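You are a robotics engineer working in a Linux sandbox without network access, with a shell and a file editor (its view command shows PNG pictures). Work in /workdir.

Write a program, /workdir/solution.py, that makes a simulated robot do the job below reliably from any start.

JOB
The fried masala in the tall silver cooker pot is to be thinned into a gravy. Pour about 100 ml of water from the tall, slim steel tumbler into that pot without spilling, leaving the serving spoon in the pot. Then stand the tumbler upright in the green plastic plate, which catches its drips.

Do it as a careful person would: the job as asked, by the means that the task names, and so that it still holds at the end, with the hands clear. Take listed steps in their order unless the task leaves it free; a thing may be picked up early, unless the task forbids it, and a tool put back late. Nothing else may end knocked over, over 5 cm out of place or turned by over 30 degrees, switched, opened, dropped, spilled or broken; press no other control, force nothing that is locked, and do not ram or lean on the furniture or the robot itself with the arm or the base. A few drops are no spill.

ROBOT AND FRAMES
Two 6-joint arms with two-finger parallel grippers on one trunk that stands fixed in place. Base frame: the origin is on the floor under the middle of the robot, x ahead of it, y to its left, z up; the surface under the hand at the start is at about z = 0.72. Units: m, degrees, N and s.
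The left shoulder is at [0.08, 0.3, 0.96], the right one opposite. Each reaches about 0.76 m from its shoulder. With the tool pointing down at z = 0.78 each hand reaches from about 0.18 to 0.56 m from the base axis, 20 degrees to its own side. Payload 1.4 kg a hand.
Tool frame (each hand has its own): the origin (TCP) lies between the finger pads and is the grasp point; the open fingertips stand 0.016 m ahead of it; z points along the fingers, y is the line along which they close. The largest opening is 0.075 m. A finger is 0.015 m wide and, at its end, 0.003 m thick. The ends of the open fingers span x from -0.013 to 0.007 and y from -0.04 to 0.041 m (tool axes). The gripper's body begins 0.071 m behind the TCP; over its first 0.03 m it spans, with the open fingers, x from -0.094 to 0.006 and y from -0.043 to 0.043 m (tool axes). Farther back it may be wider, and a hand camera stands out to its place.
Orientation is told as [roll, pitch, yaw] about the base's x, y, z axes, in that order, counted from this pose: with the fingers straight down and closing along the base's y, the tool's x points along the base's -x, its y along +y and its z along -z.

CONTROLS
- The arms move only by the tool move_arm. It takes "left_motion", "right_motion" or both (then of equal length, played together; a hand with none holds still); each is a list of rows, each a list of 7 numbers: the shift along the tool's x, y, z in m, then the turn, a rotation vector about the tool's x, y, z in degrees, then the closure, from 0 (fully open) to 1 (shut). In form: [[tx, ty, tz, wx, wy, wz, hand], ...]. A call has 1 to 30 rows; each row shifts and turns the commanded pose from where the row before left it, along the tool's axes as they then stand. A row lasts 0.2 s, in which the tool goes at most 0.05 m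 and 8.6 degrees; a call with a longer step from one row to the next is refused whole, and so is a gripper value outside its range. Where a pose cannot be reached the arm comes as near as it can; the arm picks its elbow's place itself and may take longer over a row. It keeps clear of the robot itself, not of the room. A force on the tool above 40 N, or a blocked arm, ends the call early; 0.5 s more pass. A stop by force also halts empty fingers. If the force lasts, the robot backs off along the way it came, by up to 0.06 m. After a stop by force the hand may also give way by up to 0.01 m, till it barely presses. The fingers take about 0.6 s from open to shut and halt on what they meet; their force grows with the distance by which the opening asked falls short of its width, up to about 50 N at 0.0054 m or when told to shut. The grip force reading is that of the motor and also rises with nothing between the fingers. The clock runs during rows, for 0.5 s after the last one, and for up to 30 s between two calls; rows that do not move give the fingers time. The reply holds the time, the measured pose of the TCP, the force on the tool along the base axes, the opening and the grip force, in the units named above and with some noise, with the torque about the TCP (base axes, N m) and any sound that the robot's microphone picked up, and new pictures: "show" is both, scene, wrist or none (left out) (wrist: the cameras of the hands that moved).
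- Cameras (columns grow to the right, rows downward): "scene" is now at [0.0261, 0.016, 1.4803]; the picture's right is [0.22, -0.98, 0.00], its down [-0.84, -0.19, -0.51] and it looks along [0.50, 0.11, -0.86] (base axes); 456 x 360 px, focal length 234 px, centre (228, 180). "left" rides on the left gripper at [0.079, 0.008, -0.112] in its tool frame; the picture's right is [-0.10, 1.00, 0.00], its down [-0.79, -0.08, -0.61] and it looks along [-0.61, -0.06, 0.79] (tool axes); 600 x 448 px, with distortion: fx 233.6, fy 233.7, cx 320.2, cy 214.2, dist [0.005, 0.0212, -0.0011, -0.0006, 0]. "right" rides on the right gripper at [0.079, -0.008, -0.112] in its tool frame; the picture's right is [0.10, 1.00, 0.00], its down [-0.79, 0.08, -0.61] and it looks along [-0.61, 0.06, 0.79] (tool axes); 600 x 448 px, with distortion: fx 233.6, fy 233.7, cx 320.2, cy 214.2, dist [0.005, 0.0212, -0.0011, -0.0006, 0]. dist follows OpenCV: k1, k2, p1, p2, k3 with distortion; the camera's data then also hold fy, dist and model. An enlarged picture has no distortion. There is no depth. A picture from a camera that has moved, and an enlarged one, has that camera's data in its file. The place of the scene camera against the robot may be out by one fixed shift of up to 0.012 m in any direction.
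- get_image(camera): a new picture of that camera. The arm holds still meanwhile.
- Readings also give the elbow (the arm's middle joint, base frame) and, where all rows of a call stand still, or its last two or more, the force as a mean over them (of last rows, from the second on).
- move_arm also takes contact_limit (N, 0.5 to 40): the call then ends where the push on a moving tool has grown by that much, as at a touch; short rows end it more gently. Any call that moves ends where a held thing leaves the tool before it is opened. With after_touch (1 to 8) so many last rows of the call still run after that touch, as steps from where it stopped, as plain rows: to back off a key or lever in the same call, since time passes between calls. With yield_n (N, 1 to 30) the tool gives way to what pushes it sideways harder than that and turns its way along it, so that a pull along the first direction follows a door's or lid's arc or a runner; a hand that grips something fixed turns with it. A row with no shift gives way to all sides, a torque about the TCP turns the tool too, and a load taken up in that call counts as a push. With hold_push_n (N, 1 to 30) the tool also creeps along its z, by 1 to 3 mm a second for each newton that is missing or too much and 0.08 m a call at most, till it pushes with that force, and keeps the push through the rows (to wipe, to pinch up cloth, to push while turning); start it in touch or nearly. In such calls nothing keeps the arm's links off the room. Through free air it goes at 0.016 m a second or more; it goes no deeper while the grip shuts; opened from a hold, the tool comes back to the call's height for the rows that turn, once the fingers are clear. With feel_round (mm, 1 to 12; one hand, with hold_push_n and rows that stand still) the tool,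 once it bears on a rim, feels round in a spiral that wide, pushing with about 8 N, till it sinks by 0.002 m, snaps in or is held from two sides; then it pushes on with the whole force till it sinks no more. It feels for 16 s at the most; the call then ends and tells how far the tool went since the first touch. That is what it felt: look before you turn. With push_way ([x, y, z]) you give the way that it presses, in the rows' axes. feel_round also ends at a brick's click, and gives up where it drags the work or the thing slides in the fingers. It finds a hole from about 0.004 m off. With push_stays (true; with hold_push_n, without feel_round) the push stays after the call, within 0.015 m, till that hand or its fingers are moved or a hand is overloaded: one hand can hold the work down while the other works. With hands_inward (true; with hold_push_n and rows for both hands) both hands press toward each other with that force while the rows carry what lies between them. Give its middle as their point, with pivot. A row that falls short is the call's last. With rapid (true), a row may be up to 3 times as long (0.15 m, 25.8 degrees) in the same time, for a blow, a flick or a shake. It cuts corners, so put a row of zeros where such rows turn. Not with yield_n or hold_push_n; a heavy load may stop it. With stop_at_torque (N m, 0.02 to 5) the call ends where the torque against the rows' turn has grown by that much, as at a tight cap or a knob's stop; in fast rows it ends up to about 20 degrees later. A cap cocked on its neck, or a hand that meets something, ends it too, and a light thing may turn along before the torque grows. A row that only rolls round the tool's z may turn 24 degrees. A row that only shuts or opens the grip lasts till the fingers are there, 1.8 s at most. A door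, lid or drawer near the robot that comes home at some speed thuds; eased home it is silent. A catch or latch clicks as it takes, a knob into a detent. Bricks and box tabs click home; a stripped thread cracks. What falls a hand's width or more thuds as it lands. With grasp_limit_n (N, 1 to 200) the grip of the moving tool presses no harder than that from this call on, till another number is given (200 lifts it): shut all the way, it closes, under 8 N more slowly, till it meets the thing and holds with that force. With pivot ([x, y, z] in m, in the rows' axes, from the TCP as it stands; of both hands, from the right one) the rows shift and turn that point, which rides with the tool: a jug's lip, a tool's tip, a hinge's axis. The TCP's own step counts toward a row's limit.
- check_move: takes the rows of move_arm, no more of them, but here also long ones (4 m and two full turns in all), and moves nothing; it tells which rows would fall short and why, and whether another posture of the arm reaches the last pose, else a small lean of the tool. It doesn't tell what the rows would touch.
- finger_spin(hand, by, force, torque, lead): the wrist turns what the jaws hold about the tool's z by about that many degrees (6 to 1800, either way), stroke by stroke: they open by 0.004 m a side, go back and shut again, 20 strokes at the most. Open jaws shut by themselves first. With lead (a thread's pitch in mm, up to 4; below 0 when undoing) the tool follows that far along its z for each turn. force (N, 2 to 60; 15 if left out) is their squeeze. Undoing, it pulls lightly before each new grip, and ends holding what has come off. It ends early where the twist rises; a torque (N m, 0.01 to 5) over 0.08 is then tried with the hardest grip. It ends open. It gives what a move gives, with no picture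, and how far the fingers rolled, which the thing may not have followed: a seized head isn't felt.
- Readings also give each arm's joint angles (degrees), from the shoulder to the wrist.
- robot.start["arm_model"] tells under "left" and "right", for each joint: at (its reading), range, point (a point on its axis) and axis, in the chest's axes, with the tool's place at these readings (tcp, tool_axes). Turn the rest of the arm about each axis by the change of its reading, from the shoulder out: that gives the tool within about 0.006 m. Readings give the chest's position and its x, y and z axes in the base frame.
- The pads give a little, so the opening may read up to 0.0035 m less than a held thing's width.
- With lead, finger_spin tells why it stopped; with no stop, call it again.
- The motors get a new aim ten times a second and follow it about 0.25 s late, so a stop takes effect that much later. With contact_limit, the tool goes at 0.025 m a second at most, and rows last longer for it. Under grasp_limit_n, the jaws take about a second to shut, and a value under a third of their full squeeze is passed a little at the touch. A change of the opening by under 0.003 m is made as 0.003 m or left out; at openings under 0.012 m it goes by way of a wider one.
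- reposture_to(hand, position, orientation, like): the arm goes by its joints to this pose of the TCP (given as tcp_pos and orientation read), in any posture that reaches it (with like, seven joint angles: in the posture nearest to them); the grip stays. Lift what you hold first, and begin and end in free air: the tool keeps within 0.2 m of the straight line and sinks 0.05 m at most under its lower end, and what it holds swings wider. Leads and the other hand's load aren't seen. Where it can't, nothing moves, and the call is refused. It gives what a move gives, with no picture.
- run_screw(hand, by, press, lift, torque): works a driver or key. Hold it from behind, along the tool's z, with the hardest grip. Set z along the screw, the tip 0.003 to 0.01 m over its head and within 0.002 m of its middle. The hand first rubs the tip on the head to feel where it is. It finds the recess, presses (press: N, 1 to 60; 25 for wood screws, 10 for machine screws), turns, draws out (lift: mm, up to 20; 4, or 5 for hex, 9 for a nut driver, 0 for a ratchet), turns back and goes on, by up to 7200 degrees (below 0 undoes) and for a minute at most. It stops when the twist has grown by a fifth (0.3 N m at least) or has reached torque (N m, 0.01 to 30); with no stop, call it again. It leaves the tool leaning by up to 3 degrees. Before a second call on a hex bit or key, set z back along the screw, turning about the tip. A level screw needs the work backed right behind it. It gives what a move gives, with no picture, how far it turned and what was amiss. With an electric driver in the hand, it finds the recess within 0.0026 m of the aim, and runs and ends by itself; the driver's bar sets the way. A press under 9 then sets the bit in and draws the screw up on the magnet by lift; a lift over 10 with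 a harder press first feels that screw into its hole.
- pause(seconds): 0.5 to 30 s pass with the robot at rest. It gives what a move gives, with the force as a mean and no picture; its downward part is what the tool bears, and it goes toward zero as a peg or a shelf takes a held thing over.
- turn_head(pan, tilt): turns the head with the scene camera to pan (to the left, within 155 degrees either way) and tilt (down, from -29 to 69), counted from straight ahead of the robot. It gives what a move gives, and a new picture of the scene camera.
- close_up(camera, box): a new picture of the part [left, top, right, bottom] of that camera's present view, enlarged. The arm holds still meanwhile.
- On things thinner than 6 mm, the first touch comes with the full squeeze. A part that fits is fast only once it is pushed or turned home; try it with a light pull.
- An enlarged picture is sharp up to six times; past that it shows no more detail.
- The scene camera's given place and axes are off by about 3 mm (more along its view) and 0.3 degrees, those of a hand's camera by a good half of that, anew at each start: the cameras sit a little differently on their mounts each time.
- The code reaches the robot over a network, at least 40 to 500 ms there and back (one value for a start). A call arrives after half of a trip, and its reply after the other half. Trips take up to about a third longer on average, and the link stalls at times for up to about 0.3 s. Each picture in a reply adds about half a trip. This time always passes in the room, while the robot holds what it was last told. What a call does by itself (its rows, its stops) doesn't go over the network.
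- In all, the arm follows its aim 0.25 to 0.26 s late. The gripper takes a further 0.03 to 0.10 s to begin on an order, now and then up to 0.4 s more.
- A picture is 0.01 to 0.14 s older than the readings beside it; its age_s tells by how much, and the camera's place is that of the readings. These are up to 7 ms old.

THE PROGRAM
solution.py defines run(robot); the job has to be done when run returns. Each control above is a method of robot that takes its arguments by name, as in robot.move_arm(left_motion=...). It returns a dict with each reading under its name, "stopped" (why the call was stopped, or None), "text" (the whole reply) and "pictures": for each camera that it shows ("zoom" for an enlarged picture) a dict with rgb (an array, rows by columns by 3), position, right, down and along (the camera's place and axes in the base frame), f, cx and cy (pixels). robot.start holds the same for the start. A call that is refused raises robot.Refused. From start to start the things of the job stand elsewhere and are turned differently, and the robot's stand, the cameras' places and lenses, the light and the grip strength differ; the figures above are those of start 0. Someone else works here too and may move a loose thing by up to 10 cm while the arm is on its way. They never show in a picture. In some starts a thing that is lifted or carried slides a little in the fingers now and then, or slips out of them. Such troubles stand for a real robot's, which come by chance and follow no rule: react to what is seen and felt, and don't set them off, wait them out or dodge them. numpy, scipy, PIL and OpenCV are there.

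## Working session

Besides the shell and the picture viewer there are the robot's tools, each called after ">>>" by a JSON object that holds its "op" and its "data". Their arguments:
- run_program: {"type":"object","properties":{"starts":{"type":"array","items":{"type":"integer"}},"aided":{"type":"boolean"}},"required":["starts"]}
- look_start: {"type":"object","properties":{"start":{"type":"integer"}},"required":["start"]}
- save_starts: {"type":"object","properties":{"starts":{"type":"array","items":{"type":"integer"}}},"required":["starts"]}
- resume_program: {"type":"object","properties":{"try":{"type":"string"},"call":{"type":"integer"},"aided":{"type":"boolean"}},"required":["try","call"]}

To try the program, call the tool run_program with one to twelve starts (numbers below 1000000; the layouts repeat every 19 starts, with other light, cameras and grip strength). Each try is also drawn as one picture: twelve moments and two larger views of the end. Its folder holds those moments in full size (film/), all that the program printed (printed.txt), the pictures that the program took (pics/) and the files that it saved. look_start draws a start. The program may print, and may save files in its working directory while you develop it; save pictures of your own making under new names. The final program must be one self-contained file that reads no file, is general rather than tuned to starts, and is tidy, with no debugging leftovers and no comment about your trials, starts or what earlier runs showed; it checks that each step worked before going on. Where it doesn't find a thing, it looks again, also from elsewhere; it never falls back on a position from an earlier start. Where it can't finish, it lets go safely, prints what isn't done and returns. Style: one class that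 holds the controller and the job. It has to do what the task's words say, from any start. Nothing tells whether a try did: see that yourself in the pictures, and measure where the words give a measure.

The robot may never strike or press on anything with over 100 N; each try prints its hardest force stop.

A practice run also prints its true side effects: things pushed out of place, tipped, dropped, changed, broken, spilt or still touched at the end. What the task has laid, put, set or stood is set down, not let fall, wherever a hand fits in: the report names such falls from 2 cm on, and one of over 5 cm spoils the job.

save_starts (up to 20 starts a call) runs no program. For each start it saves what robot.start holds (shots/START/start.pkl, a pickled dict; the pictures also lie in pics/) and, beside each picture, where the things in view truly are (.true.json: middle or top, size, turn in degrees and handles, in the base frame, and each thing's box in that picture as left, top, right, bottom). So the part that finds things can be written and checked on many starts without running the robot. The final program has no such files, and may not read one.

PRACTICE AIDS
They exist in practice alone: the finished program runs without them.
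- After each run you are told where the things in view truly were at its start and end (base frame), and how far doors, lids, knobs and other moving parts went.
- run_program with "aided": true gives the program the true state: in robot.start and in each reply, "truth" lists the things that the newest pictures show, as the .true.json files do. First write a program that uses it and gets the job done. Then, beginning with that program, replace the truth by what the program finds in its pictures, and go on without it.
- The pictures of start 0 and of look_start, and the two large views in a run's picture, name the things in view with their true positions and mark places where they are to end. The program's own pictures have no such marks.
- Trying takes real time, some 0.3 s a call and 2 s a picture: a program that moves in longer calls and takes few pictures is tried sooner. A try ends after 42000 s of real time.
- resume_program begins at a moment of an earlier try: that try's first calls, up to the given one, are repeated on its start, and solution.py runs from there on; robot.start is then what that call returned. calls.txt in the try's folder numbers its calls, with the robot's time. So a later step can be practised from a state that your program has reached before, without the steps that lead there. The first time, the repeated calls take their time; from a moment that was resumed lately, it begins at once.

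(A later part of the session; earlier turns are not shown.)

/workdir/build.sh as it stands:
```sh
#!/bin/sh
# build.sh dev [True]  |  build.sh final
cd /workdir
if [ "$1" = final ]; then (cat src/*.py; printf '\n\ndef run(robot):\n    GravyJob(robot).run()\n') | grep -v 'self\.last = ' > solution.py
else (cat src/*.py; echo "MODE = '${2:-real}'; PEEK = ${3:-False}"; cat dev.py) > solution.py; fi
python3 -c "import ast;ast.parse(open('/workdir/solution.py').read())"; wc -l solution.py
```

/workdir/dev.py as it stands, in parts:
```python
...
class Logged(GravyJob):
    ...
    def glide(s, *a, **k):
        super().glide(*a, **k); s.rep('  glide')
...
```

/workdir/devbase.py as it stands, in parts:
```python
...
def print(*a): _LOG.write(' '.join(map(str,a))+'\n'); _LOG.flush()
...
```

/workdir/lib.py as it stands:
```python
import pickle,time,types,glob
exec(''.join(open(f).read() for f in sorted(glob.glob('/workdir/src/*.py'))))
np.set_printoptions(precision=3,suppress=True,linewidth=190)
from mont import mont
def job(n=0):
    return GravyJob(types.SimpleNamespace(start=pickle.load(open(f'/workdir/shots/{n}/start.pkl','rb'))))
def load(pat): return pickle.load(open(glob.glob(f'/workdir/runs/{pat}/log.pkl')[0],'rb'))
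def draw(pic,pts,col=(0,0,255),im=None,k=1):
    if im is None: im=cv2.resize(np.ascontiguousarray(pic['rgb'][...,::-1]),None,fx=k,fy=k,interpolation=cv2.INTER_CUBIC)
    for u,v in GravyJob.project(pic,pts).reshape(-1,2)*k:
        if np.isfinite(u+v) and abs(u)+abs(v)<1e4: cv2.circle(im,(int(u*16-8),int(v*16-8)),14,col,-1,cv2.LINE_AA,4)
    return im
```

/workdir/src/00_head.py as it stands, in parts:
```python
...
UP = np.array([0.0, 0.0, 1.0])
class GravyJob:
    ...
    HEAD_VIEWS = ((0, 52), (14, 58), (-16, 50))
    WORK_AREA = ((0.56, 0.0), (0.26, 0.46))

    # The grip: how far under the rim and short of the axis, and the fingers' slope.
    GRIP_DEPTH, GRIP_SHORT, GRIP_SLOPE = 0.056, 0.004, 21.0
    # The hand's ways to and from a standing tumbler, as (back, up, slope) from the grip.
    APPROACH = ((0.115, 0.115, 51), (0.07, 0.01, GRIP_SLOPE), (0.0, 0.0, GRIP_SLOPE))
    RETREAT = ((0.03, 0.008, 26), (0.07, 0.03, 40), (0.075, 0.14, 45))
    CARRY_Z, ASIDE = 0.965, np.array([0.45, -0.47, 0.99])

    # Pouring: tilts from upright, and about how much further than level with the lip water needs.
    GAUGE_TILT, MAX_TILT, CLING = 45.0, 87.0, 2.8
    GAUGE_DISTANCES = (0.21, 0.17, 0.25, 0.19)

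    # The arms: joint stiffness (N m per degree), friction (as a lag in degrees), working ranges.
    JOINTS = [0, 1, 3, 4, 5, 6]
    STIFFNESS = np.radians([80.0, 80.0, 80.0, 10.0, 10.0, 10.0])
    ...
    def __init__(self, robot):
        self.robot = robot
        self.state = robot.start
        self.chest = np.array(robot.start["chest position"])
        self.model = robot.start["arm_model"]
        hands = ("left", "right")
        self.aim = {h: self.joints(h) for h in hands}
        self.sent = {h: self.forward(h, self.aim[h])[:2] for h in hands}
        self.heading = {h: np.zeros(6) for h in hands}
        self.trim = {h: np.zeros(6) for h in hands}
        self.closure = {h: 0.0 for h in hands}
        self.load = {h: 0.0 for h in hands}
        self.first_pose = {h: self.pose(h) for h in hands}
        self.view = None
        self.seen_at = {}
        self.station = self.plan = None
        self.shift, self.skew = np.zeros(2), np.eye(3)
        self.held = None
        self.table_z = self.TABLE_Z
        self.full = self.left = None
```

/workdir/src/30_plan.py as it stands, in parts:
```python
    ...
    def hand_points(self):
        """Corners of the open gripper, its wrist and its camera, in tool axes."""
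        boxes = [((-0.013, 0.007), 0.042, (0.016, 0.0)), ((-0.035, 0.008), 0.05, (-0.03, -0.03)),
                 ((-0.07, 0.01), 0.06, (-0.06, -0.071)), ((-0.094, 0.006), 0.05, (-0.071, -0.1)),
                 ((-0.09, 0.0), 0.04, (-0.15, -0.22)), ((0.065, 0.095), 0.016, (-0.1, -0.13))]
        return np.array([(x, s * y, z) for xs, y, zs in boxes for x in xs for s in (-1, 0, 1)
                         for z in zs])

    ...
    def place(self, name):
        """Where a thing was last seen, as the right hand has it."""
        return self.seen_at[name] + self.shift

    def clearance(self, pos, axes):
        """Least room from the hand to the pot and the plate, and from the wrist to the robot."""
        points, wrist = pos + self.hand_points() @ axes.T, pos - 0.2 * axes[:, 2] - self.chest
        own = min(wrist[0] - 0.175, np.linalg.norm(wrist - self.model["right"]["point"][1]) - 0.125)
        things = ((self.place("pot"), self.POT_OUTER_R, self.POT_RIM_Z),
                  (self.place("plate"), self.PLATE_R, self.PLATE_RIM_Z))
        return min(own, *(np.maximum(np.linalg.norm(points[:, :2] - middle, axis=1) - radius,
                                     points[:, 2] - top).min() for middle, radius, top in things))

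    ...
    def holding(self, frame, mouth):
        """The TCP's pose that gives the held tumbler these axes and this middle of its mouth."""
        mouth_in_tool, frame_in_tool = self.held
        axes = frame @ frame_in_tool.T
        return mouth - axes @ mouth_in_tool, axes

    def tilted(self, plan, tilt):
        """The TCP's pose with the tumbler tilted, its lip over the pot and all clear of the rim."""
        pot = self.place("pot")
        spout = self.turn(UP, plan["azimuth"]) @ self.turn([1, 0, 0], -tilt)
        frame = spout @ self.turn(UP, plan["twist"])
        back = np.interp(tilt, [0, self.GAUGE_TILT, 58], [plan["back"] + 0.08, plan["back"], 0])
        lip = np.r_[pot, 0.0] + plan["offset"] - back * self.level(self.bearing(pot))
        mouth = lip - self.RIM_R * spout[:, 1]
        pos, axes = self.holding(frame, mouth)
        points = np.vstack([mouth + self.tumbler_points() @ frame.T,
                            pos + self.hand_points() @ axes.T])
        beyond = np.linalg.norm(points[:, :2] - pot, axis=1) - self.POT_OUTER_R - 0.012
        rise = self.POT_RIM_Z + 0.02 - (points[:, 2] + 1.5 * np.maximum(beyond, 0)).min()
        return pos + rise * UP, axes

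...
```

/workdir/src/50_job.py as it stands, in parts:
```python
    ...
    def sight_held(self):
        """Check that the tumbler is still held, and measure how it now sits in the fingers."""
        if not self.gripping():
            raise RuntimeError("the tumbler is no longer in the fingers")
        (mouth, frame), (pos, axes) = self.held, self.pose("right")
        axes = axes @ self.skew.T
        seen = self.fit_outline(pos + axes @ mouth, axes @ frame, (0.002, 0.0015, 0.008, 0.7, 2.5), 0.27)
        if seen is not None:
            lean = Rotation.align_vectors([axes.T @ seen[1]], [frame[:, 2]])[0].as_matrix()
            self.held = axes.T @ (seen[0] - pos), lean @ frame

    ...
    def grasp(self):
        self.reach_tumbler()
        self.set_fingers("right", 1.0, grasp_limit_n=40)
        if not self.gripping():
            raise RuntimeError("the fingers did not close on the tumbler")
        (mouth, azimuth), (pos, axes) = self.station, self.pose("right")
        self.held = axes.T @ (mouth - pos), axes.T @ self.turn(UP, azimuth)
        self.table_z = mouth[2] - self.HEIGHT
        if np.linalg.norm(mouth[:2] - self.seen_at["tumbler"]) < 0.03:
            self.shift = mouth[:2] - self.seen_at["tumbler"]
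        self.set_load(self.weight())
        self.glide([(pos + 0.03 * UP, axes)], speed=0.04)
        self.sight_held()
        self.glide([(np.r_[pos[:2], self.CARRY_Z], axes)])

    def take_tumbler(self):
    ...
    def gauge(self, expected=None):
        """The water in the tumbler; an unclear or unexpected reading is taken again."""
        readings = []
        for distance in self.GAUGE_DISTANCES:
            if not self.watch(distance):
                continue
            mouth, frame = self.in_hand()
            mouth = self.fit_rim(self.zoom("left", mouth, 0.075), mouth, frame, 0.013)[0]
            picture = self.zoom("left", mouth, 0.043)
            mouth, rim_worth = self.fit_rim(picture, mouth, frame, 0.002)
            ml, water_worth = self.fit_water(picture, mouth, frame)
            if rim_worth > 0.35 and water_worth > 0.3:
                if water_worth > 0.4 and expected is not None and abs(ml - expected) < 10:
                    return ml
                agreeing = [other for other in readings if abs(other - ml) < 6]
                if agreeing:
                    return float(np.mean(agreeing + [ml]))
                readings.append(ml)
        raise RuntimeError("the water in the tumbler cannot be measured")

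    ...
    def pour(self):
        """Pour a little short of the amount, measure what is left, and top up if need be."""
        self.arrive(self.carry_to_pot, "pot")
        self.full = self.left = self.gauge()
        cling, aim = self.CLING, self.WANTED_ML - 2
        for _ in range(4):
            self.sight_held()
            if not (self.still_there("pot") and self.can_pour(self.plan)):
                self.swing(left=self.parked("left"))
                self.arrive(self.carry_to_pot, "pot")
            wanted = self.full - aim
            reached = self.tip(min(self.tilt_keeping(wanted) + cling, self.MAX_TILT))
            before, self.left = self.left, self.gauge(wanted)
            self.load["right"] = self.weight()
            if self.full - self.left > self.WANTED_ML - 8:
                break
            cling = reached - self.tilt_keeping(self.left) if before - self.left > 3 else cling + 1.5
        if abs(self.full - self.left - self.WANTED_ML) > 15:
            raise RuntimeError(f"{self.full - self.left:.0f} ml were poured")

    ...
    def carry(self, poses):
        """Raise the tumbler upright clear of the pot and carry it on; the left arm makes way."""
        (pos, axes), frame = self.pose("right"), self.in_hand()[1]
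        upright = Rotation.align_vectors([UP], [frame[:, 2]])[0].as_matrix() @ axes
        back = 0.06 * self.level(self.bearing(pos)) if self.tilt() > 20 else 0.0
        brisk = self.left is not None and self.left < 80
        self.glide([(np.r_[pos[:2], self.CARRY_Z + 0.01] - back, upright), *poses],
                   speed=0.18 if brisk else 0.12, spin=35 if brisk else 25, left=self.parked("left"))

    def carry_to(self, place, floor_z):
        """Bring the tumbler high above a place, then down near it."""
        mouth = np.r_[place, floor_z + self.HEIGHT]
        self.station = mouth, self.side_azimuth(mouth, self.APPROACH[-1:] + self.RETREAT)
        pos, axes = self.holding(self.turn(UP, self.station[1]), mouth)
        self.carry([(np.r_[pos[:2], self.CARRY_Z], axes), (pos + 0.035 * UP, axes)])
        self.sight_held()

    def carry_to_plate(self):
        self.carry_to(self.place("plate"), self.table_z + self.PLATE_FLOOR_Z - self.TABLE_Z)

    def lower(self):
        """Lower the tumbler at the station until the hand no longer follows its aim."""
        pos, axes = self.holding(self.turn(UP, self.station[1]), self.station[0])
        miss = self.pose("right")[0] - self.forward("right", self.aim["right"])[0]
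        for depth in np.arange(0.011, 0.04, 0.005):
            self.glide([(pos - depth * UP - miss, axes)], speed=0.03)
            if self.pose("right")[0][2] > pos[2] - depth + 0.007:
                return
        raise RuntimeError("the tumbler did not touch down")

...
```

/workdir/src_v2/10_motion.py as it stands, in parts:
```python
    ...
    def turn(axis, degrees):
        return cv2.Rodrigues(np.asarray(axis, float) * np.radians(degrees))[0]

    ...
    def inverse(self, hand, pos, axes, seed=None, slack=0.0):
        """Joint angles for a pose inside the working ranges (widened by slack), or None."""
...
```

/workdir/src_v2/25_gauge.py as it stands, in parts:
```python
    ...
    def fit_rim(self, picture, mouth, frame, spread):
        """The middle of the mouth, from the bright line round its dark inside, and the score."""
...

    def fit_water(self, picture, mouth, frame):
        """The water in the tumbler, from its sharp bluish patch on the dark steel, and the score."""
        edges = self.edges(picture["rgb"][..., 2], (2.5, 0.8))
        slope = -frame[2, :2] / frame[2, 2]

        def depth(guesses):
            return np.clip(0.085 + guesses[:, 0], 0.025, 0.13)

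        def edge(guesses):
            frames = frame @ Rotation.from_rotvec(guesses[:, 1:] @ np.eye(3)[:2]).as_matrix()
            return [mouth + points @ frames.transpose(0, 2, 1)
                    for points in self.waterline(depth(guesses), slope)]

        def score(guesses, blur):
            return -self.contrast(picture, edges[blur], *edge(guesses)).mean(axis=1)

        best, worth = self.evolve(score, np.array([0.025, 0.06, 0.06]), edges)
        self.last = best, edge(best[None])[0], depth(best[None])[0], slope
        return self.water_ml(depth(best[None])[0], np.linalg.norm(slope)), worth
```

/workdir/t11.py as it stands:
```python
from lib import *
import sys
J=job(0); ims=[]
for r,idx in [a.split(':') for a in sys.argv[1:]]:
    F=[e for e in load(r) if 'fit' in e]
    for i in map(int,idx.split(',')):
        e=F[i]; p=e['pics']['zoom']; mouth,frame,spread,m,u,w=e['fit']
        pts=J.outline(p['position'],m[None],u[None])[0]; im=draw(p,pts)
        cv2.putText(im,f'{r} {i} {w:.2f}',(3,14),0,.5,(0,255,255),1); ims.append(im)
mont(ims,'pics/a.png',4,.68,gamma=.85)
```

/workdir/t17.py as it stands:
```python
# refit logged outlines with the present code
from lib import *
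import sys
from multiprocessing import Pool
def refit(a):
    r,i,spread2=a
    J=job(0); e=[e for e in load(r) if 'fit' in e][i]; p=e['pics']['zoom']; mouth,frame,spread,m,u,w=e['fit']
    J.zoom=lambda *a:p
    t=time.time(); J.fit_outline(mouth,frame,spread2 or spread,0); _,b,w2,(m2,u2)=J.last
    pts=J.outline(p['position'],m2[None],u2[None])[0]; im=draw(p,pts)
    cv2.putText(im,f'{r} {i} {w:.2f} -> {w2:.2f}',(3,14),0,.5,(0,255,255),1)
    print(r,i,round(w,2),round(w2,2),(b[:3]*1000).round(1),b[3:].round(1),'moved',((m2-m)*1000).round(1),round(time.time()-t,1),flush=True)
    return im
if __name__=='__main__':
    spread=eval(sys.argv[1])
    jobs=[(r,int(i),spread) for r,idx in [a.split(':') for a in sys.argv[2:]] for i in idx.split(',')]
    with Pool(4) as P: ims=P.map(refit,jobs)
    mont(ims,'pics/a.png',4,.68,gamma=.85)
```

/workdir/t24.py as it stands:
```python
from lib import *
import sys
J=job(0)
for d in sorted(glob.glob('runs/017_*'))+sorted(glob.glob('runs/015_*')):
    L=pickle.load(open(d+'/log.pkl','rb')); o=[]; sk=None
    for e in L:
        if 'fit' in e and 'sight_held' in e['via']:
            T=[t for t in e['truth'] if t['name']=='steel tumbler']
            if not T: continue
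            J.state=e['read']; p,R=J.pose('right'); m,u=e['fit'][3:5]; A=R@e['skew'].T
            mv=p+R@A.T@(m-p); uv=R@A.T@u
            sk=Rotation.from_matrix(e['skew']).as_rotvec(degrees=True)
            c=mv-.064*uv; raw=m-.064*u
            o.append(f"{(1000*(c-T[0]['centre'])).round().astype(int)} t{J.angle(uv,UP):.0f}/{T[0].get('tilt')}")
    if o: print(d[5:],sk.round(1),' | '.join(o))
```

```bash
cd /workdir; cat > sub.py <<'E'
def sub(f,a,b,n=1):
    f='/workdir/'+f; s=open(f).read(); assert s.count(a)==n,(f,a,s.count(a)); open(f,'w').write(s.replace(a,b))
E
python3 - <<'E'
from sub import sub
sub('src/00_head.py','''        self.shift, self.skew = np.zeros(2), np.eye(3)
        self.held = None
        self.table_z = self.TABLE_Z
''','''        self.shift, self.skew = np.zeros(3), np.eye(3)
        self.held = None
''')
sub('src/00_head.py','''    CARRY_Z, ASIDE = 0.965, np.array([0.45, -0.47, 0.99])''','''    CARRY_Z, ASIDE = 0.97, np.array([0.45, -0.47, 0.99])''')
sub('src/30_plan.py','return self.seen_at[name] + self.shift','return self.seen_at[name] + self.shift[:2]')
sub('src/30_plan.py','points[:, 2] - top).min()','points[:, 2] - top - self.shift[2]).min()')
sub('src/30_plan.py','''                                     points[:, 2] - top - self.shift[2]).min() for middle, radius, top in things))''','''                                     points[:, 2] - top - self.shift[2]).min()
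                          for middle, radius, top in things))''')
sub('src/30_plan.py','''        rise = self.POT_RIM_Z + 0.02 - (points[:, 2] + 1.5 * np.maximum(beyond, 0)).min()
        return pos + rise * UP, axes''','''        lowest = (points[:, 2] + 1.5 * np.maximum(beyond, 0)).min()
        return pos + (self.POT_RIM_Z + self.shift[2] + 0.022 - lowest) * UP, axes''')
sub('src/30_plan.py','''    def tilted(self''','''    def standing(self):
        """The TCP's pose that stands the held tumbler at the station, leaning if the hand needs room."""
        mouth, azimuth = self.station
        for lean in (0, 3, 6, 9, 12):
            frame = self.turn(UP, azimuth) @ self.turn([0, 1, 0], lean)
            pos, axes = self.holding(frame, mouth + self.HEIGHT * (frame[:, 2] - UP))
            room = (pos + self.hand_points() @ axes.T)[:, 2].min() - mouth[2] + self.HEIGHT
            if room > 0.004 and self.inverse("right", pos - 0.025 * UP, axes, slack=5) is not None:
                break
        return pos, axes

    def tilted(self''')
sub('src/50_job.py','self.shift, self.skew = np.zeros(2), np.eye(3)','self.shift, self.skew = np.zeros(3), np.eye(3)')
sub('src/50_job.py','''        self.table_z = mouth[2] - self.HEIGHT
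        if np.linalg.norm(mouth[:2] - self.seen_at["tumbler"]) < 0.03:
            self.shift = mouth[:2] - self.seen_at["tumbler"]
''','''        self.shift = mouth - np.r_[self.seen_at["tumbler"], self.TABLE_Z + self.HEIGHT]
        if np.linalg.norm(self.shift[:2]) > 0.03:
            self.shift[:2] = 0.0
''')
sub('src/50_job.py','self.glide([(np.r_[pos[:2], self.CARRY_Z], axes)])','self.glide([(self.aloft(pos), axes)])')
sub('src/50_job.py','self.glide([(np.r_[pos[:2], self.CARRY_Z + 0.01] - back, upright), *poses],','self.glide([(self.aloft(pos) - back, upright), *poses],')
sub('src/50_job.py','''        pos, axes = self.holding(self.turn(UP, self.station[1]), mouth)
        self.carry([(np.r_[pos[:2], self.CARRY_Z], axes), (pos + 0.035 * UP, axes)])''','''        pos, axes = self.standing()
        self.carry([(self.aloft(pos), axes), (pos + 0.035 * UP, axes)])''')
sub('src/50_job.py','self.table_z + self.PLATE_FLOOR_Z - self.TABLE_Z','self.PLATE_FLOOR_Z + self.shift[2]')
sub('src/50_job.py','pos, axes = self.holding(self.turn(UP, self.station[1]), self.station[0])','pos, axes = self.standing()')
sub('src/30_plan.py','''    def clearance(self''','''    def aloft(self, pos):
        """The point over pos at which the TCP carries the tumbler clear of the pot."""
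        return np.r_[pos[:2], self.CARRY_Z + self.shift[2]]

    def clearance(self''')
sub('src/50_job.py','(0.002, 0.0015, 0.008, 0.7, 2.5), 0.27)','(0.004, 0.0015, 0.008, 0.7, 5.0), 0.3)')
sub('src/50_job.py','''            self.sight_held()
            if not (self.still_there''','''            if not (self.still_there''')
sub('src/50_job.py','''        readings = []
''','''        self.sight_held()
        readings = []
''')
E
python3 t17.py "(0.004,0.0015,0.008,0.7,5.0)" 017_start16:5,6,7 017_start23:6,7 017_start13:6,7 015_start14:6 015_start17:6,7 017_start37:6,7 | sort
cat > t25.py <<'E'
from lib import *
J=job(0)
for r,idx in (('017_start16',(1,3,5,7)),('017_start15',(1,3)),('017_start37',(1,3)),('017_start21',(3,5))):
  F=[e for e in load(r) if 'rim' in e]
  for i in idx:
    e=F[i]; p=e['pics']['zoom']; m=e['rim'][0]; fr=e['frame']; o=[]
    for k in range(3):
        if k: m,w=J.fit_rim(p,m,fr,0.003)
        else: w=e['rim'][1]
        # keep the slope of the first frame
        ml,ww=J.fit_water(p,m,fr) if k==0 else fw(p,m,fr)
        b=J.last[0]; o.append(f'rim {w:.2f} ml {ml:.1f} {ww:.2f} eps {np.degrees(b[1:]).round(1)}')
        if k==0:
            slope=J.last[3]
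            src=open('src/25_gauge.py').read(); src=src[src.index('    def fit_water'):].replace('slope = -frame[2, :2] / frame[2, 2]','slope = SL').replace('def fit_water','def fw2')
            ns=dict(globals(),SL=slope); exec('class X:\n'+src,ns); fw=lambda *a:ns['X'].fw2(J,*a)
        fr=fr@Rotation.from_rotvec(np.r_[b[1:],0]).as_matrix()
    print(r,i,' | '.join(o))
E
python3 t25.py
```

```text
015_start14 6 0.53 0.59 [-1.6  0.4 11.6] [-1.  -4.3] moved [-0.2 -0.8  0.3] 3.3
015_start17 6 0.42 0.41 [1.7 0.4 6.8] [-0.8 -3.4] moved [ 0.1 -0.5  0.1] 3.5
015_start17 7 0.44 0.46 [-1.3 -0.4  2.7] [ 0.2 -3. ] moved [-0.1 -0.  -0.1] 3.5
017_start13 6 0.58 0.58 [2.5 0.8 8.4] [ 1.3 -0.5] moved [-0.  0. -0.] 3.5
017_start13 7 0.53 0.51 [ 1.4 -0.3  9.8] [ 0.6 -6.1] moved [ 2.1  0.9 -0.9] 3.5
017_start16 5 0.64 0.64 [-0.2  0.1  1.1] [-0.6  0. ] moved [ 0. -0. -0.] 3.4
017_start16 6 0.25 0.5 [-5.   0.8  0.6] [-0.5 12. ] moved [ 2.4  5.3 -2.5] 3.5
017_start16 7 0.48 0.56 [-5.8 -0.2  1.3] [-0.4 10.5] moved [ 1.   0.3 -0.3] 3.3
017_start23 6 0.56 0.57 [0.1 1.1 2.7] [-0.  -2.4] moved [-0.  -0.1  0. ] 3.5
017_start23 7 0.36 0.38 [ 1.  -0.7 11.9] [ 0.  -6.3] moved [-0.5  0.  -0.1] 3.5
017_start37 6 0.58 0.58 [-0.9 -0.2  3.8] [-0.5 -0.8] moved [-0. -0. -0.] 3.5
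017_start37 7 0.44 0.45 [-1.7 -0.5  7.3] [-0.1 -2.3] moved [-0.1 -0.   0. ] 3.3
017_start16 1 rim 0.53 ml 128.2 0.44 eps [3.9 8.2] | rim 0.54 ml 128.2 0.43 eps [-0.1  1.2] | rim 0.57 ml 130.4 0.43 eps [-0. -0.]
017_start16 3 rim 0.54 ml 135.9 0.43 eps [3.6 8.6] | rim 0.57 ml 138.7 0.48 eps [-0.2  1.5] | rim 0.61 ml 137.3 0.48 eps [0.1 0. ]
017_start16 5 rim 0.54 ml 118.0 0.43 eps [4.3 7.2] | rim 0.54 ml 116.6 0.42 eps [0.3 0.3] | rim 0.53 ml 116.5 0.42 eps [0. 0.]
017_start16 7 rim 0.54 ml 130.8 0.44 eps [3.8 8.2] | rim 0.54 ml 130.4 0.43 eps [0.  1.2] | rim 0.57 ml 130.4 0.43 eps [ 0. -0.]
017_start15 1 rim 0.73 ml 137.3 0.81 eps [-2.6  2.9] | rim 0.77 ml 136.3 0.86 eps [-0.2  0.4] | rim 0.77 ml 136.3 0.86 eps [-0.  0.]
017_start15 3 rim 0.62 ml 137.0 0.81 eps [-2.5  2.9] | rim 0.65 ml 135.6 0.86 eps [-0.3  0.4] | rim 0.65 ml 135.5 0.86 eps [-0.  0.]
017_start37 1 rim 0.76 ml 146.4 0.73 eps [1.4 4.6] | rim 0.76 ml 147.0 0.75 eps [0.1 0.5] | rim 0.75 ml 146.9 0.74 eps [0.  0.1]
017_start37 3 rim 0.77 ml 145.8 0.76 eps [1.6 4.4] | rim 0.76 ml 145.9 0.77 eps [0.2 0.6] | rim 0.76 ml 145.8 0.77 eps [0.  0.1]
017_start21 3 rim 0.78 ml 145.6 0.73 eps [ 0.2 -0.6] | rim 0.78 ml 145.5 0.75 eps [ 0.  -0.1] | rim 0.78 ml 145.5 0.75 eps [ 0. -0.]
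017_start21 5 rim 0.80 ml 147.2 0.79 eps [ 0.3 -0.8] | rim 0.80 ml 147.4 0.80 eps [ 0.  -0.1] | rim 0.80 ml 147.4 0.80 eps [ 0. -0.]
```

```bash
cd /workdir; ./build.sh dev dry; cat > rep.sh <<'E'
for d in runs/$1_*; do echo ${d#runs/} 'fits' $(grep -E '^outline' $d/dev.txt | sed 's/.*score \([0-9.]*\).*/\1/' | tr '\n' ' ') '| held' $(grep -E '^outline sight_held' $d/dev.txt | sed 's/.* d \(\[[^]]*\]\) lean \(\[[^]]*\]\).*/\1\2/' | tr '\n' ' ') '| way' $(grep -c MAKEWAY $d/dev.txt) 'letgo' $(grep -c LETGO $d/dev.txt) 'stop' $(grep -cE 'STOPPED|text:' $d/dev.txt) '| water' $(grep -E '^water|^tip' $d/dev.txt | cut -d' ' -f2-5 | sed 's/score //;s/eps//' | tr '\n' ';') $(grep -E '^TIP|^END' $d/dev.txt| tr '\n' ' '); done
E
```

```text
1043 solution.py
```

>>> {"op": "run_program", "data": {"starts": [16,23,13,24,25,35], "aided": true}}

```text
start 16: the program ran to its end; ended at 97 s after 62 calls; force stops 0; side effects: none; picture: runs/018_start16/film.png
truly, at the start (base frame, m): steel tumbler middle [0.573, -0.004, 0.784], turned -100.0 degrees; pressure cooker pot middle [0.58, 0.25, 0.788], turned 90.0 degrees; green plastic plate middle [0.553, -0.247, 0.729], turned -162.0 degrees; steel serving spoon middle [0.597, 0.282, 0.812], turned 61.0 degrees; eggshell half middle [0.729, 0.109, 0.732], turned -150.0 degrees; aluminium cover plate middle [0.808, -0.265, 0.801], turned -90.0 degrees; eggshell half middle [0.776, 0.189, 0.732], turned 110.0 degrees; eggshell half middle [0.763, 0.143, 0.732], turned 160.0 degrees; black iron pot middle [0.808, -0.265, 0.764], turned -90.0 degrees
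truly, at the end (base frame, m): steel tumbler middle [0.553, -0.242, 0.788], turned -123.0 degrees; pressure cooker pot middle [0.58, 0.25, 0.788], turned 90.0 degrees; green plastic plate middle [0.553, -0.247, 0.729], turned -162.0 degrees; steel mixing bowl middle [0.78, -0.57, 0.751], turned -90.0 degrees; steel serving spoon middle [0.597, 0.282, 0.812], turned 61.0 degrees; aluminium cover plate middle [0.808, -0.265, 0.801], turned -90.0 degrees
truly, parts that move: power key slides from 0 (shut) to 2 (open) mm: -0 at the start, -0 to -0 on the way, -0 at the end; black gas knob turns from 0 (shut) to 160 (open) degrees: 0 at the start, 0 to 0 on the way, 0 at the end; plus key slides from 0 (shut) to 2 (open) mm: -0 at the start, -0 to -0 on the way, -0 at the end; minus key slides from 0 (shut) to 2 (open) mm: -0 at the start, -0 to -0 on the way, -0 at the end
Poured 100 ml into the pot.
The tumbler stands in the plate.

start 23: the program ran to its end; ended at 86 s after 60 calls; force stops 0; side effects: none; picture: runs/018_start23/film.png
truly, at the start (base frame, m): steel tumbler middle [0.649, -0.09, 0.784], turned -159.0 degrees; pressure cooker pot middle [0.58, 0.15, 0.788], turned 90.0 degrees; green plastic plate middle [0.533, -0.307, 0.729], turned 110.0 degrees; steel serving spoon middle [0.597, 0.182, 0.812], turned 61.0 degrees; spent match middle [0.769, 0.28, 0.721], turned -67.0 degrees; matchbox middle [0.772, 0.378, 0.727], turned -42.0 degrees; aluminium cover plate middle [0.808, -0.365, 0.801], turned -90.0 degrees; open soya chunk packet middle [0.785, -0.196, 0.734]; soya chunk middle [0.789, -0.204, 0.728], turned 108.0 degrees; black iron pot middle [0.808, -0.365, 0.764], turned -90.0 degrees; soya chunk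 middle [0.807, -0.202, 0.729], turned 11.0 degrees
truly, at the end (base frame, m): steel tumbler middle [0.535, -0.304, 0.788], turned 180.0 degrees; pressure cooker pot middle [0.58, 0.15, 0.788], turned 90.0 degrees; green plastic plate middle [0.533, -0.307, 0.729], turned 110.0 degrees; aluminium cover plate middle [0.808, -0.365, 0.801], turned -90.0 degrees; black iron pot middle [0.808, -0.365, 0.764], turned -90.0 degrees
truly, parts that move: power key slides from 0 (shut) to 2 (open) mm: -0 at the start, -0 to -0 on the way, -0 at the end; plus key slides from 0 (shut) to 2 (open) mm: -0 at the start, -0 to -0 on the way, -0 at the end; black gas knob turns from 0 (shut) to 160 (open) degrees: 0 at the start, 0 to 0 on the way, 0 at the end; minus key slides from 0 (shut) to 2 (open) mm: -0 at the start, -0 to -0 on the way, -0 at the end
Poured 100 ml into the pot.
The tumbler stands in the plate.

start 13: the program ran to its end; ended at 103 s after 63 calls; force stops 0; side effects: none; picture: runs/018_start13/film.png
truly, at the start (base frame, m): steel tumbler middle [0.424, -0.067, 0.784], turned -8.0 degrees; pressure cooker pot middle [0.53, 0.2, 0.788], turned 90.0 degrees; green plastic plate middle [0.473, -0.251, 0.729], turned 154.0 degrees; steel serving spoon middle [0.547, 0.232, 0.812], turned 61.0 degrees; aluminium cover plate middle [0.758, -0.315, 0.801], turned -90.0 degrees; matchbox middle [0.722, 0.428, 0.727], turned -42.0 degrees; black iron pot middle [0.758, -0.315, 0.764], turned -90.0 degrees; soya chunk middle [0.719, -0.132, 0.728], turned -171.0 degrees; eggshell half middle [0.726, 0.139, 0.732], turned 110.0 degrees; soya chunk middle [0.739, -0.154, 0.728], turned 108.0 degrees; open soya chunk packet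 middle [0.735, -0.146, 0.734]; eggshell half middle [0.679, 0.059, 0.732], turned -150.0 degrees; eggshell half middle [0.713, 0.093, 0.732], turned 160.0 degrees; soya chunk middle [0.739, -0.133, 0.727], turned 52.0 degrees; soya chunk middle [0.757, -0.152, 0.729], turned 11.0 degrees; eggshell half middle [0.773, 0.159, 0.732], turned -40.0 degrees
truly, at the end (base frame, m): steel tumbler middle [0.472, -0.247, 0.788], turned -52.0 degrees; pressure cooker pot middle [0.53, 0.2, 0.788], turned 90.0 degrees; green plastic plate middle [0.473, -0.251, 0.729], turned 154.0 degrees; aluminium cover plate middle [0.758, -0.315, 0.801], turned -90.0 degrees; steel mixing bowl middle [0.73, -0.62, 0.751], turned -90.0 degrees; black iron pot middle [0.758, -0.315, 0.764], turned -90.0 degrees; steel serving spoon middle [0.547, 0.232, 0.812], turned 61.0 degrees
truly, parts that move: black gas knob turns from 0 (shut) to 160 (open) degrees: 0 at the start, 0 to 0 on the way, 0 at the end; power key slides from 0 (shut) to 2 (open) mm: -0 at the start, -0 to -0 on the way, -0 at the end; plus key slides from 0 (shut) to 2 (open) mm: -0 at the start, -0 to -0 on the way, -0 at the end; minus key slides from 0 (shut) to 2 (open) mm: -0 at the start, -0 to -0 on the way, -0 at the end
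Poured 100 ml into the pot.
The tumbler stands in the plate.

start 24: the program ran to its end; ended at 92 s after 61 calls; force stops 0; side effects: none; picture: runs/018_start24/film.png
truly, at the start (base frame, m): steel tumbler middle [0.51, -0.008, 0.784], turned -112.0 degrees; pressure cooker pot middle [0.58, 0.2, 0.788], turned 90.0 degrees; green plastic plate middle [0.533, -0.204, 0.729], turned -70.0 degrees; steel serving spoon middle [0.597, 0.232, 0.812], turned 61.0 degrees; aluminium cover plate middle [0.808, -0.315, 0.801], turned -90.0 degrees; matchbox middle [0.772, 0.428, 0.727], turned -42.0 degrees; black iron pot middle [0.808, -0.315, 0.764], turned -90.0 degrees; eggshell half middle [0.729, 0.059, 0.732], turned -150.0 degrees; soya chunk middle [0.769, -0.132, 0.728], turned -171.0 degrees; eggshell half middle [0.776, 0.139, 0.732], turned 110.0 degrees; soya chunk middle [0.789, -0.154, 0.728], turned 108.0 degrees; open soya chunk packet middle [0.785, -0.146, 0.734]; eggshell half middle [0.763, 0.093, 0.732], turned 160.0 degrees
truly, at the end (base frame, m): steel tumbler middle [0.535, -0.201, 0.788], turned -130.0 degrees; pressure cooker pot middle [0.58, 0.2, 0.788], turned 90.0 degrees; green plastic plate middle [0.533, -0.204, 0.729], turned -70.0 degrees; aluminium cover plate middle [0.808, -0.315, 0.801], turned -90.0 degrees; steel mixing bowl middle [0.78, -0.62, 0.751], turned -90.0 degrees
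truly, parts that move: power key slides from 0 (shut) to 2 (open) mm: -0 at the start, -0 to -0 on the way, -0 at the end; black gas knob turns from 0 (shut) to 160 (open) degrees: 0 at the start, 0 to 0 on the way, 0 at the end; plus key slides from 0 (shut) to 2 (open) mm: -0 at the start, -0 to -0 on the way, -0 at the end; minus key slides from 0 (shut) to 2 (open) mm: -0 at the start, -0 to -0 on the way, -0 at the end
Poured 100 ml into the pot.
The tumbler stands in the plate.

start 25: the program ran to its end; ended at 110 s after 64 calls; force stops 0; side effects: none; picture: runs/018_start25/film.png
truly, at the start (base frame, m): steel tumbler middle [0.705, 0.012, 0.784], turned 65.0 degrees; pressure cooker pot middle [0.63, 0.25, 0.788], turned 90.0 degrees; green plastic plate middle [0.563, -0.223, 0.729], turned 89.0 degrees; steel serving spoon middle [0.647, 0.282, 0.812], turned 61.0 degrees
truly, at the end (base frame, m): steel tumbler middle [0.564, -0.218, 0.788], turned 48.0 degrees; pressure cooker pot middle [0.63, 0.25, 0.788], turned 90.0 degrees; green plastic plate middle [0.563, -0.223, 0.729], turned 89.0 degrees
truly, parts that move: power key slides from 0 (shut) to 2 (open) mm: -0 at the start, -0 to -0 on the way, -0 at the end; black gas knob turns from 0 (shut) to 160 (open) degrees: 0 at the start, 0 to 0 on the way, 0 at the end; plus key slides from 0 (shut) to 2 (open) mm: -0 at the start, -0 to -0 on the way, -0 at the end
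Poured 100 ml into the pot.
The tumbler stands in the plate.

start 35: the program ran to its end; ended at 97 s after 66 calls; force stops 0; side effects: none; picture: runs/018_start35/film.png
truly, at the start (base frame, m): steel tumbler middle [0.573, -0.004, 0.784], turned -100.0 degrees; pressure cooker pot middle [0.58, 0.25, 0.788], turned 90.0 degrees; green plastic plate middle [0.553, -0.247, 0.729], turned -162.0 degrees; steel serving spoon middle [0.597, 0.282, 0.812], turned 61.0 degrees; eggshell half middle [0.729, 0.109, 0.732], turned -150.0 degrees; aluminium cover plate middle [0.808, -0.265, 0.801], turned -90.0 degrees; eggshell half middle [0.763, 0.143, 0.732], turned 160.0 degrees; black iron pot middle [0.808, -0.265, 0.764], turned -90.0 degrees
truly, at the end (base frame, m): steel tumbler middle [0.55, -0.241, 0.788], turned -123.0 degrees; pressure cooker pot middle [0.58, 0.25, 0.788], turned 90.0 degrees; green plastic plate middle [0.553, -0.247, 0.729], turned -162.0 degrees; steel mixing bowl middle [0.78, -0.57, 0.751], turned -90.0 degrees; steel serving spoon middle [0.597, 0.282, 0.812], turned 61.0 degrees; aluminium cover plate middle [0.808, -0.265, 0.801], turned -90.0 degrees
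truly, parts that move: black gas knob turns from 0 (shut) to 160 (open) degrees: 0 at the start, 0 to 0 on the way, 0 at the end; matchbox tray slides from 0 (shut) to 36 (open) mm: 0 at the start, 0 to 0 on the way, 0 at the end; plus key slides from 0 (shut) to 2 (open) mm: -0 at the start, -0 to -0 on the way, -0 at the end; minus key slides from 0 (shut) to 2 (open) mm: -0 at the start, -0 to -0 on the way, -0 at the end; power key slides from 0 (shut) to 2 (open) mm: -0 at the start, -0 to -0 on the way, -0 at the end
Poured 100 ml into the pot.
The tumbler stands in the plate.
```

```bash
cd /workdir; sh rep.sh 018
```

```text
018_start13 fits 0.37 0.57 0.63 0.55 0.53 0.52 0.57 0.57 | held [ 0.2 -2.1 -0.9][-1.1 -0.4] [1. 1.3 1.8][ 1.5 -0.5] [-0.8 -0.7 -0.4][0.1 0.2] | way 0 letgo 0 stop 0 | water 132.7 0.83 ;132.0 0.82 ; TIP at 69.0 END at 100.2
018_start16 fits 0.36 0.58 0.64 0.54 0.58 0.68 0.57 0.63 | held [-0.2 0.4 -0.1][-0.1 -0.1] [-0. 1.1 -0.7][-0.1 0.5] [ 0.2 -2.1 1.2][ 0.1 -0.5] | way 0 letgo 0 stop 0 | water 139.4 0.8 ;138.4 0.77 ; TIP at 64.2 END at 95.2
018_start23 fits 0.37 0.53 0.53 0.44 0.51 0.4 0.56 0.53 | held [-0.1 0.3 -0.1][ 0.2 -1.9] [1.4 0.6 9.1][-0.3 -4.2] [ 0.3 -0.7 3. ][ 0. -1.2] | way 0 letgo 0 stop 0 | water 141.6 0.89 ;140.6 0.89 ; TIP at 56.0 END at 85.1
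018_start24 fits 0.4 0.64 0.66 0.56 0.56 0.53 0.55 0.55 | held [1. 0.4 0.4][ 0.1 -0.1] [0.6 0.3 8.3][-0.2 -4.3] [ 0.1 -0.6 -1. ][-0.1 0.2] | way 0 letgo 0 stop 0 | water 144.9 0.86 ;144.0 0.84 ; TIP at 60.6 END at 90.8
018_start25 fits 0.52 0.58 0.58 0.56 0.57 0.6 0.65 0.6 | held [-0.3 0.3 0.5][-0.8 -1.4] [ 0.5 -0. 0.5][-0.1 0.6] [-0.6 -0.8 -0.4][0. 0.2] | way 0 letgo 0 stop 0 | water 137.0 0.83 ;136.1 0.83 ; TIP at 75.3 END at 107.4
018_start35 fits 0.42 0.65 0.67 0.56 0.66 0.68 0.39 0.57 | held [-0.1 1.6 0.1][-0.9 0.1] [-6.2 4.7 -8.4][-0.7 -0.3] [ 6. -5. 8.5][0.5 0.7] | way 0 letgo 0 stop 0 | water 128.7 0.79 ;128.0 0.76 ; TIP at 69.0 END at 95.9
```

```bash
cd /workdir; python3 t11.py 018_start35:5,6 018_start23:5,6
```

```text
(no output)
```

View /workdir/pics/a.png

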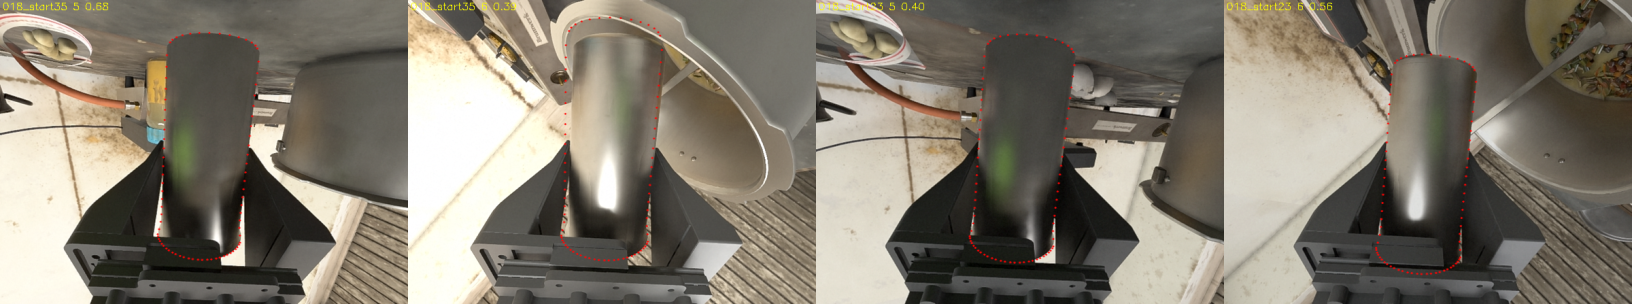

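```bash
cd /workdir; python3 - <<'E'
from sub import sub
sub('src/50_job.py','(0.004, 0.0015, 0.008, 0.7, 5.0), 0.3)','(0.003, 0.001, 0.008, 0.7, 5.0), 0.35)')
E
python3 t17.py "(0.003,0.001,0.008,0.7,5.0)" 018_start35:5,6 018_start23:5,6 017_start16:6,7 017_start23:7 018_start13:5 | sort; sed -i "s/sorted(glob.glob('runs\/017_\*'))+sorted(glob.glob('runs\/015_\*'))/sorted(glob.glob(f'runs\/{sys.argv[1]}_*'))/" t24.py; python3 t24.py 018; grep -h '^plan' runs/018*/dev.txt | cut -c1-150; ./build.sh dev table
```

```text
017_start16 6 0.25 0.49 [-5.   0.8  0.6] [-0.5 12. ] moved [ 2.4  5.3 -2.5] 3.4
017_start16 7 0.48 0.55 [-5.8 -0.2  1.3] [-0.4 10.5] moved [ 1.   0.3 -0.3] 3.4
017_start23 7 0.36 0.38 [ 1.  -0.7 11.9] [ 0.  -6.3] moved [-0.5  0.  -0.1] 3.2
018_start13 5 0.52 0.51 [ 0.2 -2.1 -0.9] [-1.1 -0.4] moved [-0. -0.  0.] 3.2
018_start23 5 0.4 0.4 [-0.1  0.3 -0.1] [ 0.2 -2. ] moved [-0. -0. -0.] 3.4
018_start23 6 0.56 0.56 [1.5 0.5 9.1] [-0.2 -4.2] moved [ 0.  0. -0.] 3.8
018_start35 5 0.68 0.68 [-0.1  1.6  0.1] [-0.9  0.1] moved [0. 0. 0.] 3.3
018_start35 6 0.39 0.34 [-6.2  4.7 -8.4] [-0.8 -0.3] moved [ 0.  0. -0.] 3.6
018_start13 [ 1.4  2.9 -3.6] [-2  5  2] t1/1 | [-2  6  2] t43/43 | [3 1 0] t1/1
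018_start16 [ 1.2  7.7 -3.2] [-11   8  27] t0/1 | [-11  12  31] t45/44 | [-6 -1 21] t3/3
018_start23 [ 0.3  1.  -0.8] [3 3 5] t2/0 | [1 4 3] t43/44 | [ 4 -1  0] t1/1
018_start24 [ 0.1  2.5 -0.2] [4 4 2] t0/0 | [1 7 5] t44/43 | [ 5  2 -1] t1/1
018_start25 [ 0.3  4.5 -0.7] [-2  7 15] t1/1 | [-6  8 15] t45/44 | [-1  3 11] t1/1
018_start35 [ 1.4  7.8 -3.5] [-13   7  24] t1/1 | [-2 11 68] t45/42 | [-11   2  19] t1/2
plan [0.5255 0.2044] {'azimuth': np.float64(52.28760280141673), 'twist': 15, 'back': 0.0, 'offset': array([-0.039,  0.002,  0.   ])}
plan [0.5651 0.2609] {'azimuth': np.float64(43.97748573276982), 'twist': 15, 'back': 0.0, 'offset': array([-0.039 ,  0.0015,  0.    ])}
plan [0.5799 0.153 ] {'azimuth': np.float64(46.05941126397798), 'twist': 15, 'back': 0.0, 'offset': array([-0.0386,  0.0062,  0.    ])}
plan [0.5831 0.2079] {'azimuth': np.float64(49.15236487644394), 'twist': 15, 'back': 0.0, 'offset': array([-0.0388,  0.0041,  0.    ])}
plan [0.6239 0.2586] {'azimuth': np.float64(49.72795765988651), 'twist': 4, 'back': 0.0, 'offset': array([-0.0489, -0.0316,  0.    ])}
plan [0.5638 0.2585] {'azimuth': np.float64(52.93605354547432), 'twist': 15, 'back': 0.0, 'offset': array([-0.039 ,  0.0015,  0.    ])}
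plan [0.5638 0.2585] {'azimuth': np.float64(43.93605354547432), 'twist': 15, 'back': 0.02, 'offset': array([-0.039 ,  0.0015,  0.    ])}
1043 solution.py
```

>>> {"op": "run_program", "data": {"starts": [26,27,28,29], "aided": true}}

```text
start 26: the program ran to its end; ended at 124 s after 77 calls; force stops 0; side effects: spilled 105 ml or g; something was spilt; picture: runs/019_start26/film.png
truly, at the start (base frame, m): steel tumbler middle [0.514, -0.024, 0.784], turned -72.0 degrees; pressure cooker pot middle [0.58, 0.2, 0.788], turned 90.0 degrees; green plastic plate middle [0.477, -0.256, 0.729], turned 93.0 degrees; steel serving spoon middle [0.597, 0.232, 0.812], turned 61.0 degrees; aluminium cover plate middle [0.808, -0.315, 0.801], turned -90.0 degrees; matchbox middle [0.772, 0.428, 0.727], turned -42.0 degrees; black iron pot middle [0.808, -0.315, 0.764], turned -90.0 degrees; eggshell half middle [0.729, 0.059, 0.732], turned -150.0 degrees; soya chunk middle [0.769, -0.132, 0.728], turned -171.0 degrees; eggshell half middle [0.776, 0.139, 0.732], turned 110.0 degrees; soya chunk middle [0.789, -0.154, 0.728], turned 108.0 degrees; open soya chunk packet middle [0.785, -0.146, 0.734]; eggshell half middle [0.763, 0.093, 0.732], turned 160.0 degrees
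truly, at the end (base frame, m): steel tumbler middle [0.482, -0.244, 0.788], turned -72.0 degrees; pressure cooker pot middle [0.58, 0.2, 0.788], turned 90.0 degrees; green plastic plate middle [0.477, -0.256, 0.729], turned 93.0 degrees; aluminium cover plate middle [0.808, -0.315, 0.801], turned -90.0 degrees; steel mixing bowl middle [0.78, -0.62, 0.751], turned -90.0 degrees; black iron pot middle [0.808, -0.315, 0.764], turned -90.0 degrees
truly, parts that move: power key slides from 0 (shut) to 2 (open) mm: -0 at the start, -0 to -0 on the way, -0 at the end
Poured 100 ml into the pot.
The tumbler stands in the plate.

start 27: the program ran to its end; ended at 108 s after 66 calls; force stops 0; side effects: spilled 101 ml or g; something was spilt; picture: runs/019_start27/film.png
truly, at the start (base frame, m): steel tumbler middle [0.53, -0.03, 0.784], turned 132.0 degrees; pressure cooker pot middle [0.58, 0.2, 0.788], turned 90.0 degrees; green plastic plate middle [0.532, -0.263, 0.729], turned 154.0 degrees; steel serving spoon middle [0.597, 0.232, 0.812], turned 61.0 degrees; aluminium cover plate middle [0.808, -0.315, 0.801], turned -90.0 degrees; matchbox middle [0.772, 0.428, 0.727], turned -42.0 degrees; black iron pot middle [0.808, -0.315, 0.764], turned -90.0 degrees; eggshell half middle [0.729, 0.059, 0.732], turned -150.0 degrees; eggshell half middle [0.776, 0.139, 0.732], turned 110.0 degrees; soya chunk middle [0.769, -0.132, 0.728], turned -171.0 degrees; eggshell half middle [0.763, 0.093, 0.732], turned 160.0 degrees; soya chunk middle [0.789, -0.154, 0.728], turned 108.0 degrees; open soya chunk packet middle [0.785, -0.146, 0.734]
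truly, at the end (base frame, m): steel tumbler middle [0.533, -0.265, 0.788], turned 108.0 degrees; pressure cooker pot middle [0.58, 0.2, 0.788], turned 90.0 degrees; green plastic plate middle [0.532, -0.263, 0.729], turned 154.0 degrees; aluminium cover plate middle [0.808, -0.315, 0.801], turned -90.0 degrees; steel mixing bowl middle [0.78, -0.62, 0.751], turned -90.0 degrees
truly, parts that move: power key slides from 0 (shut) to 2 (open) mm: -0 at the start, -0 to -0 on the way, -0 at the end
Poured 100 ml into the pot.
The tumbler stands in the plate.

start 28: the program ran to its end; ended at 114 s after 71 calls; force stops 0; side effects: spilled 94 ml or g; something was spilt; picture: runs/019_start28/film.png
truly, at the start (base frame, m): steel tumbler middle [0.417, 0.053, 0.784], turned -103.0 degrees; pressure cooker pot middle [0.53, 0.25, 0.788], turned 90.0 degrees; green plastic plate middle [0.537, -0.173, 0.729], turned 15.0 degrees; steel serving spoon middle [0.547, 0.282, 0.812], turned 61.0 degrees; aluminium cover plate middle [0.758, -0.265, 0.801], turned -90.0 degrees; eggshell half middle [0.679, 0.109, 0.732], turned -150.0 degrees; eggshell half middle [0.726, 0.189, 0.732], turned 110.0 degrees; black iron pot middle [0.758, -0.265, 0.764], turned -90.0 degrees; eggshell half middle [0.713, 0.143, 0.732], turned 160.0 degrees; eggshell half middle [0.773, 0.209, 0.732], turned -40.0 degrees; eggshell half middle [0.766, 0.166, 0.732], turned 10.0 degrees; soya chunk middle [0.719, -0.082, 0.728], turned -171.0 degrees; soya chunk middle [0.739, -0.104, 0.728], turned 108.0 degrees; open soya chunk packet middle [0.735, -0.096, 0.734]; blue jar lid middle [0.748, 0.061, 0.838], turned -90.0 degrees; eggshell half middle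 [0.798, 0.281, 0.732], turned -90.0 degrees
truly, at the end (base frame, m): steel tumbler middle [0.538, -0.165, 0.788], turned -82.0 degrees; pressure cooker pot middle [0.53, 0.25, 0.788], turned 90.0 degrees; green plastic plate middle [0.537, -0.173, 0.729], turned 15.0 degrees; steel mixing bowl middle [0.73, -0.57, 0.751], turned -90.0 degrees; steel serving spoon middle [0.547, 0.282, 0.812], turned 61.0 degrees; aluminium cover plate middle [0.758, -0.265, 0.801], turned -90.0 degrees; black iron pot middle [0.758, -0.265, 0.764], turned -90.0 degrees; steel teaspoon middle [0.728, -0.694, 0.722], turned -165.0 degrees
truly, parts that move: power key slides from 0 (shut) to 2 (open) mm: -0 at the start, -0 to -0 on the way, -0 at the end
Poured 93 ml into the pot.
The tumbler stands in the plate.

start 29: the program ran to its end; ended at 96 s after 64 calls; force stops 0; side effects: spilled 95 ml or g; something was spilt; picture: runs/019_start29/film.png
truly, at the start (base frame, m): steel tumbler middle [0.587, 0.052, 0.784], turned 142.0 degrees; pressure cooker pot middle [0.58, 0.25, 0.788], turned 90.0 degrees; green plastic plate middle [0.514, -0.22, 0.729], turned 77.0 degrees; steel serving spoon middle [0.597, 0.282, 0.812], turned 61.0 degrees; eggshell half middle [0.729, 0.109, 0.732], turned -150.0 degrees; aluminium cover plate middle [0.808, -0.265, 0.801], turned -90.0 degrees; eggshell half middle [0.776, 0.189, 0.732], turned 110.0 degrees; eggshell half middle [0.763, 0.143, 0.732], turned 160.0 degrees; black iron pot middle [0.808, -0.265, 0.764], turned -90.0 degrees
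truly, at the end (base frame, m): steel tumbler middle [0.515, -0.215, 0.788], turned 121.0 degrees; pressure cooker pot middle [0.58, 0.25, 0.788], turned 90.0 degrees; green plastic plate middle [0.514, -0.22, 0.729], turned 77.0 degrees; steel mixing bowl middle [0.78, -0.57, 0.751], turned -90.0 degrees; steel serving spoon middle [0.597, 0.282, 0.812], turned 61.0 degrees
truly, parts that move: power key slides from 0 (shut) to 2 (open) mm: -0 at the start, -0 to -0 on the way, -0 at the end; plus key slides from 0 (shut) to 2 (open) mm: -0 at the start, -0 to -0 on the way, -0 at the end; black gas knob turns from 0 (shut) to 160 (open) degrees: 0 at the start, 0 to 0 on the way, 0 at the end
Poured 96 ml into the pot.
The tumbler stands in the plate.
```

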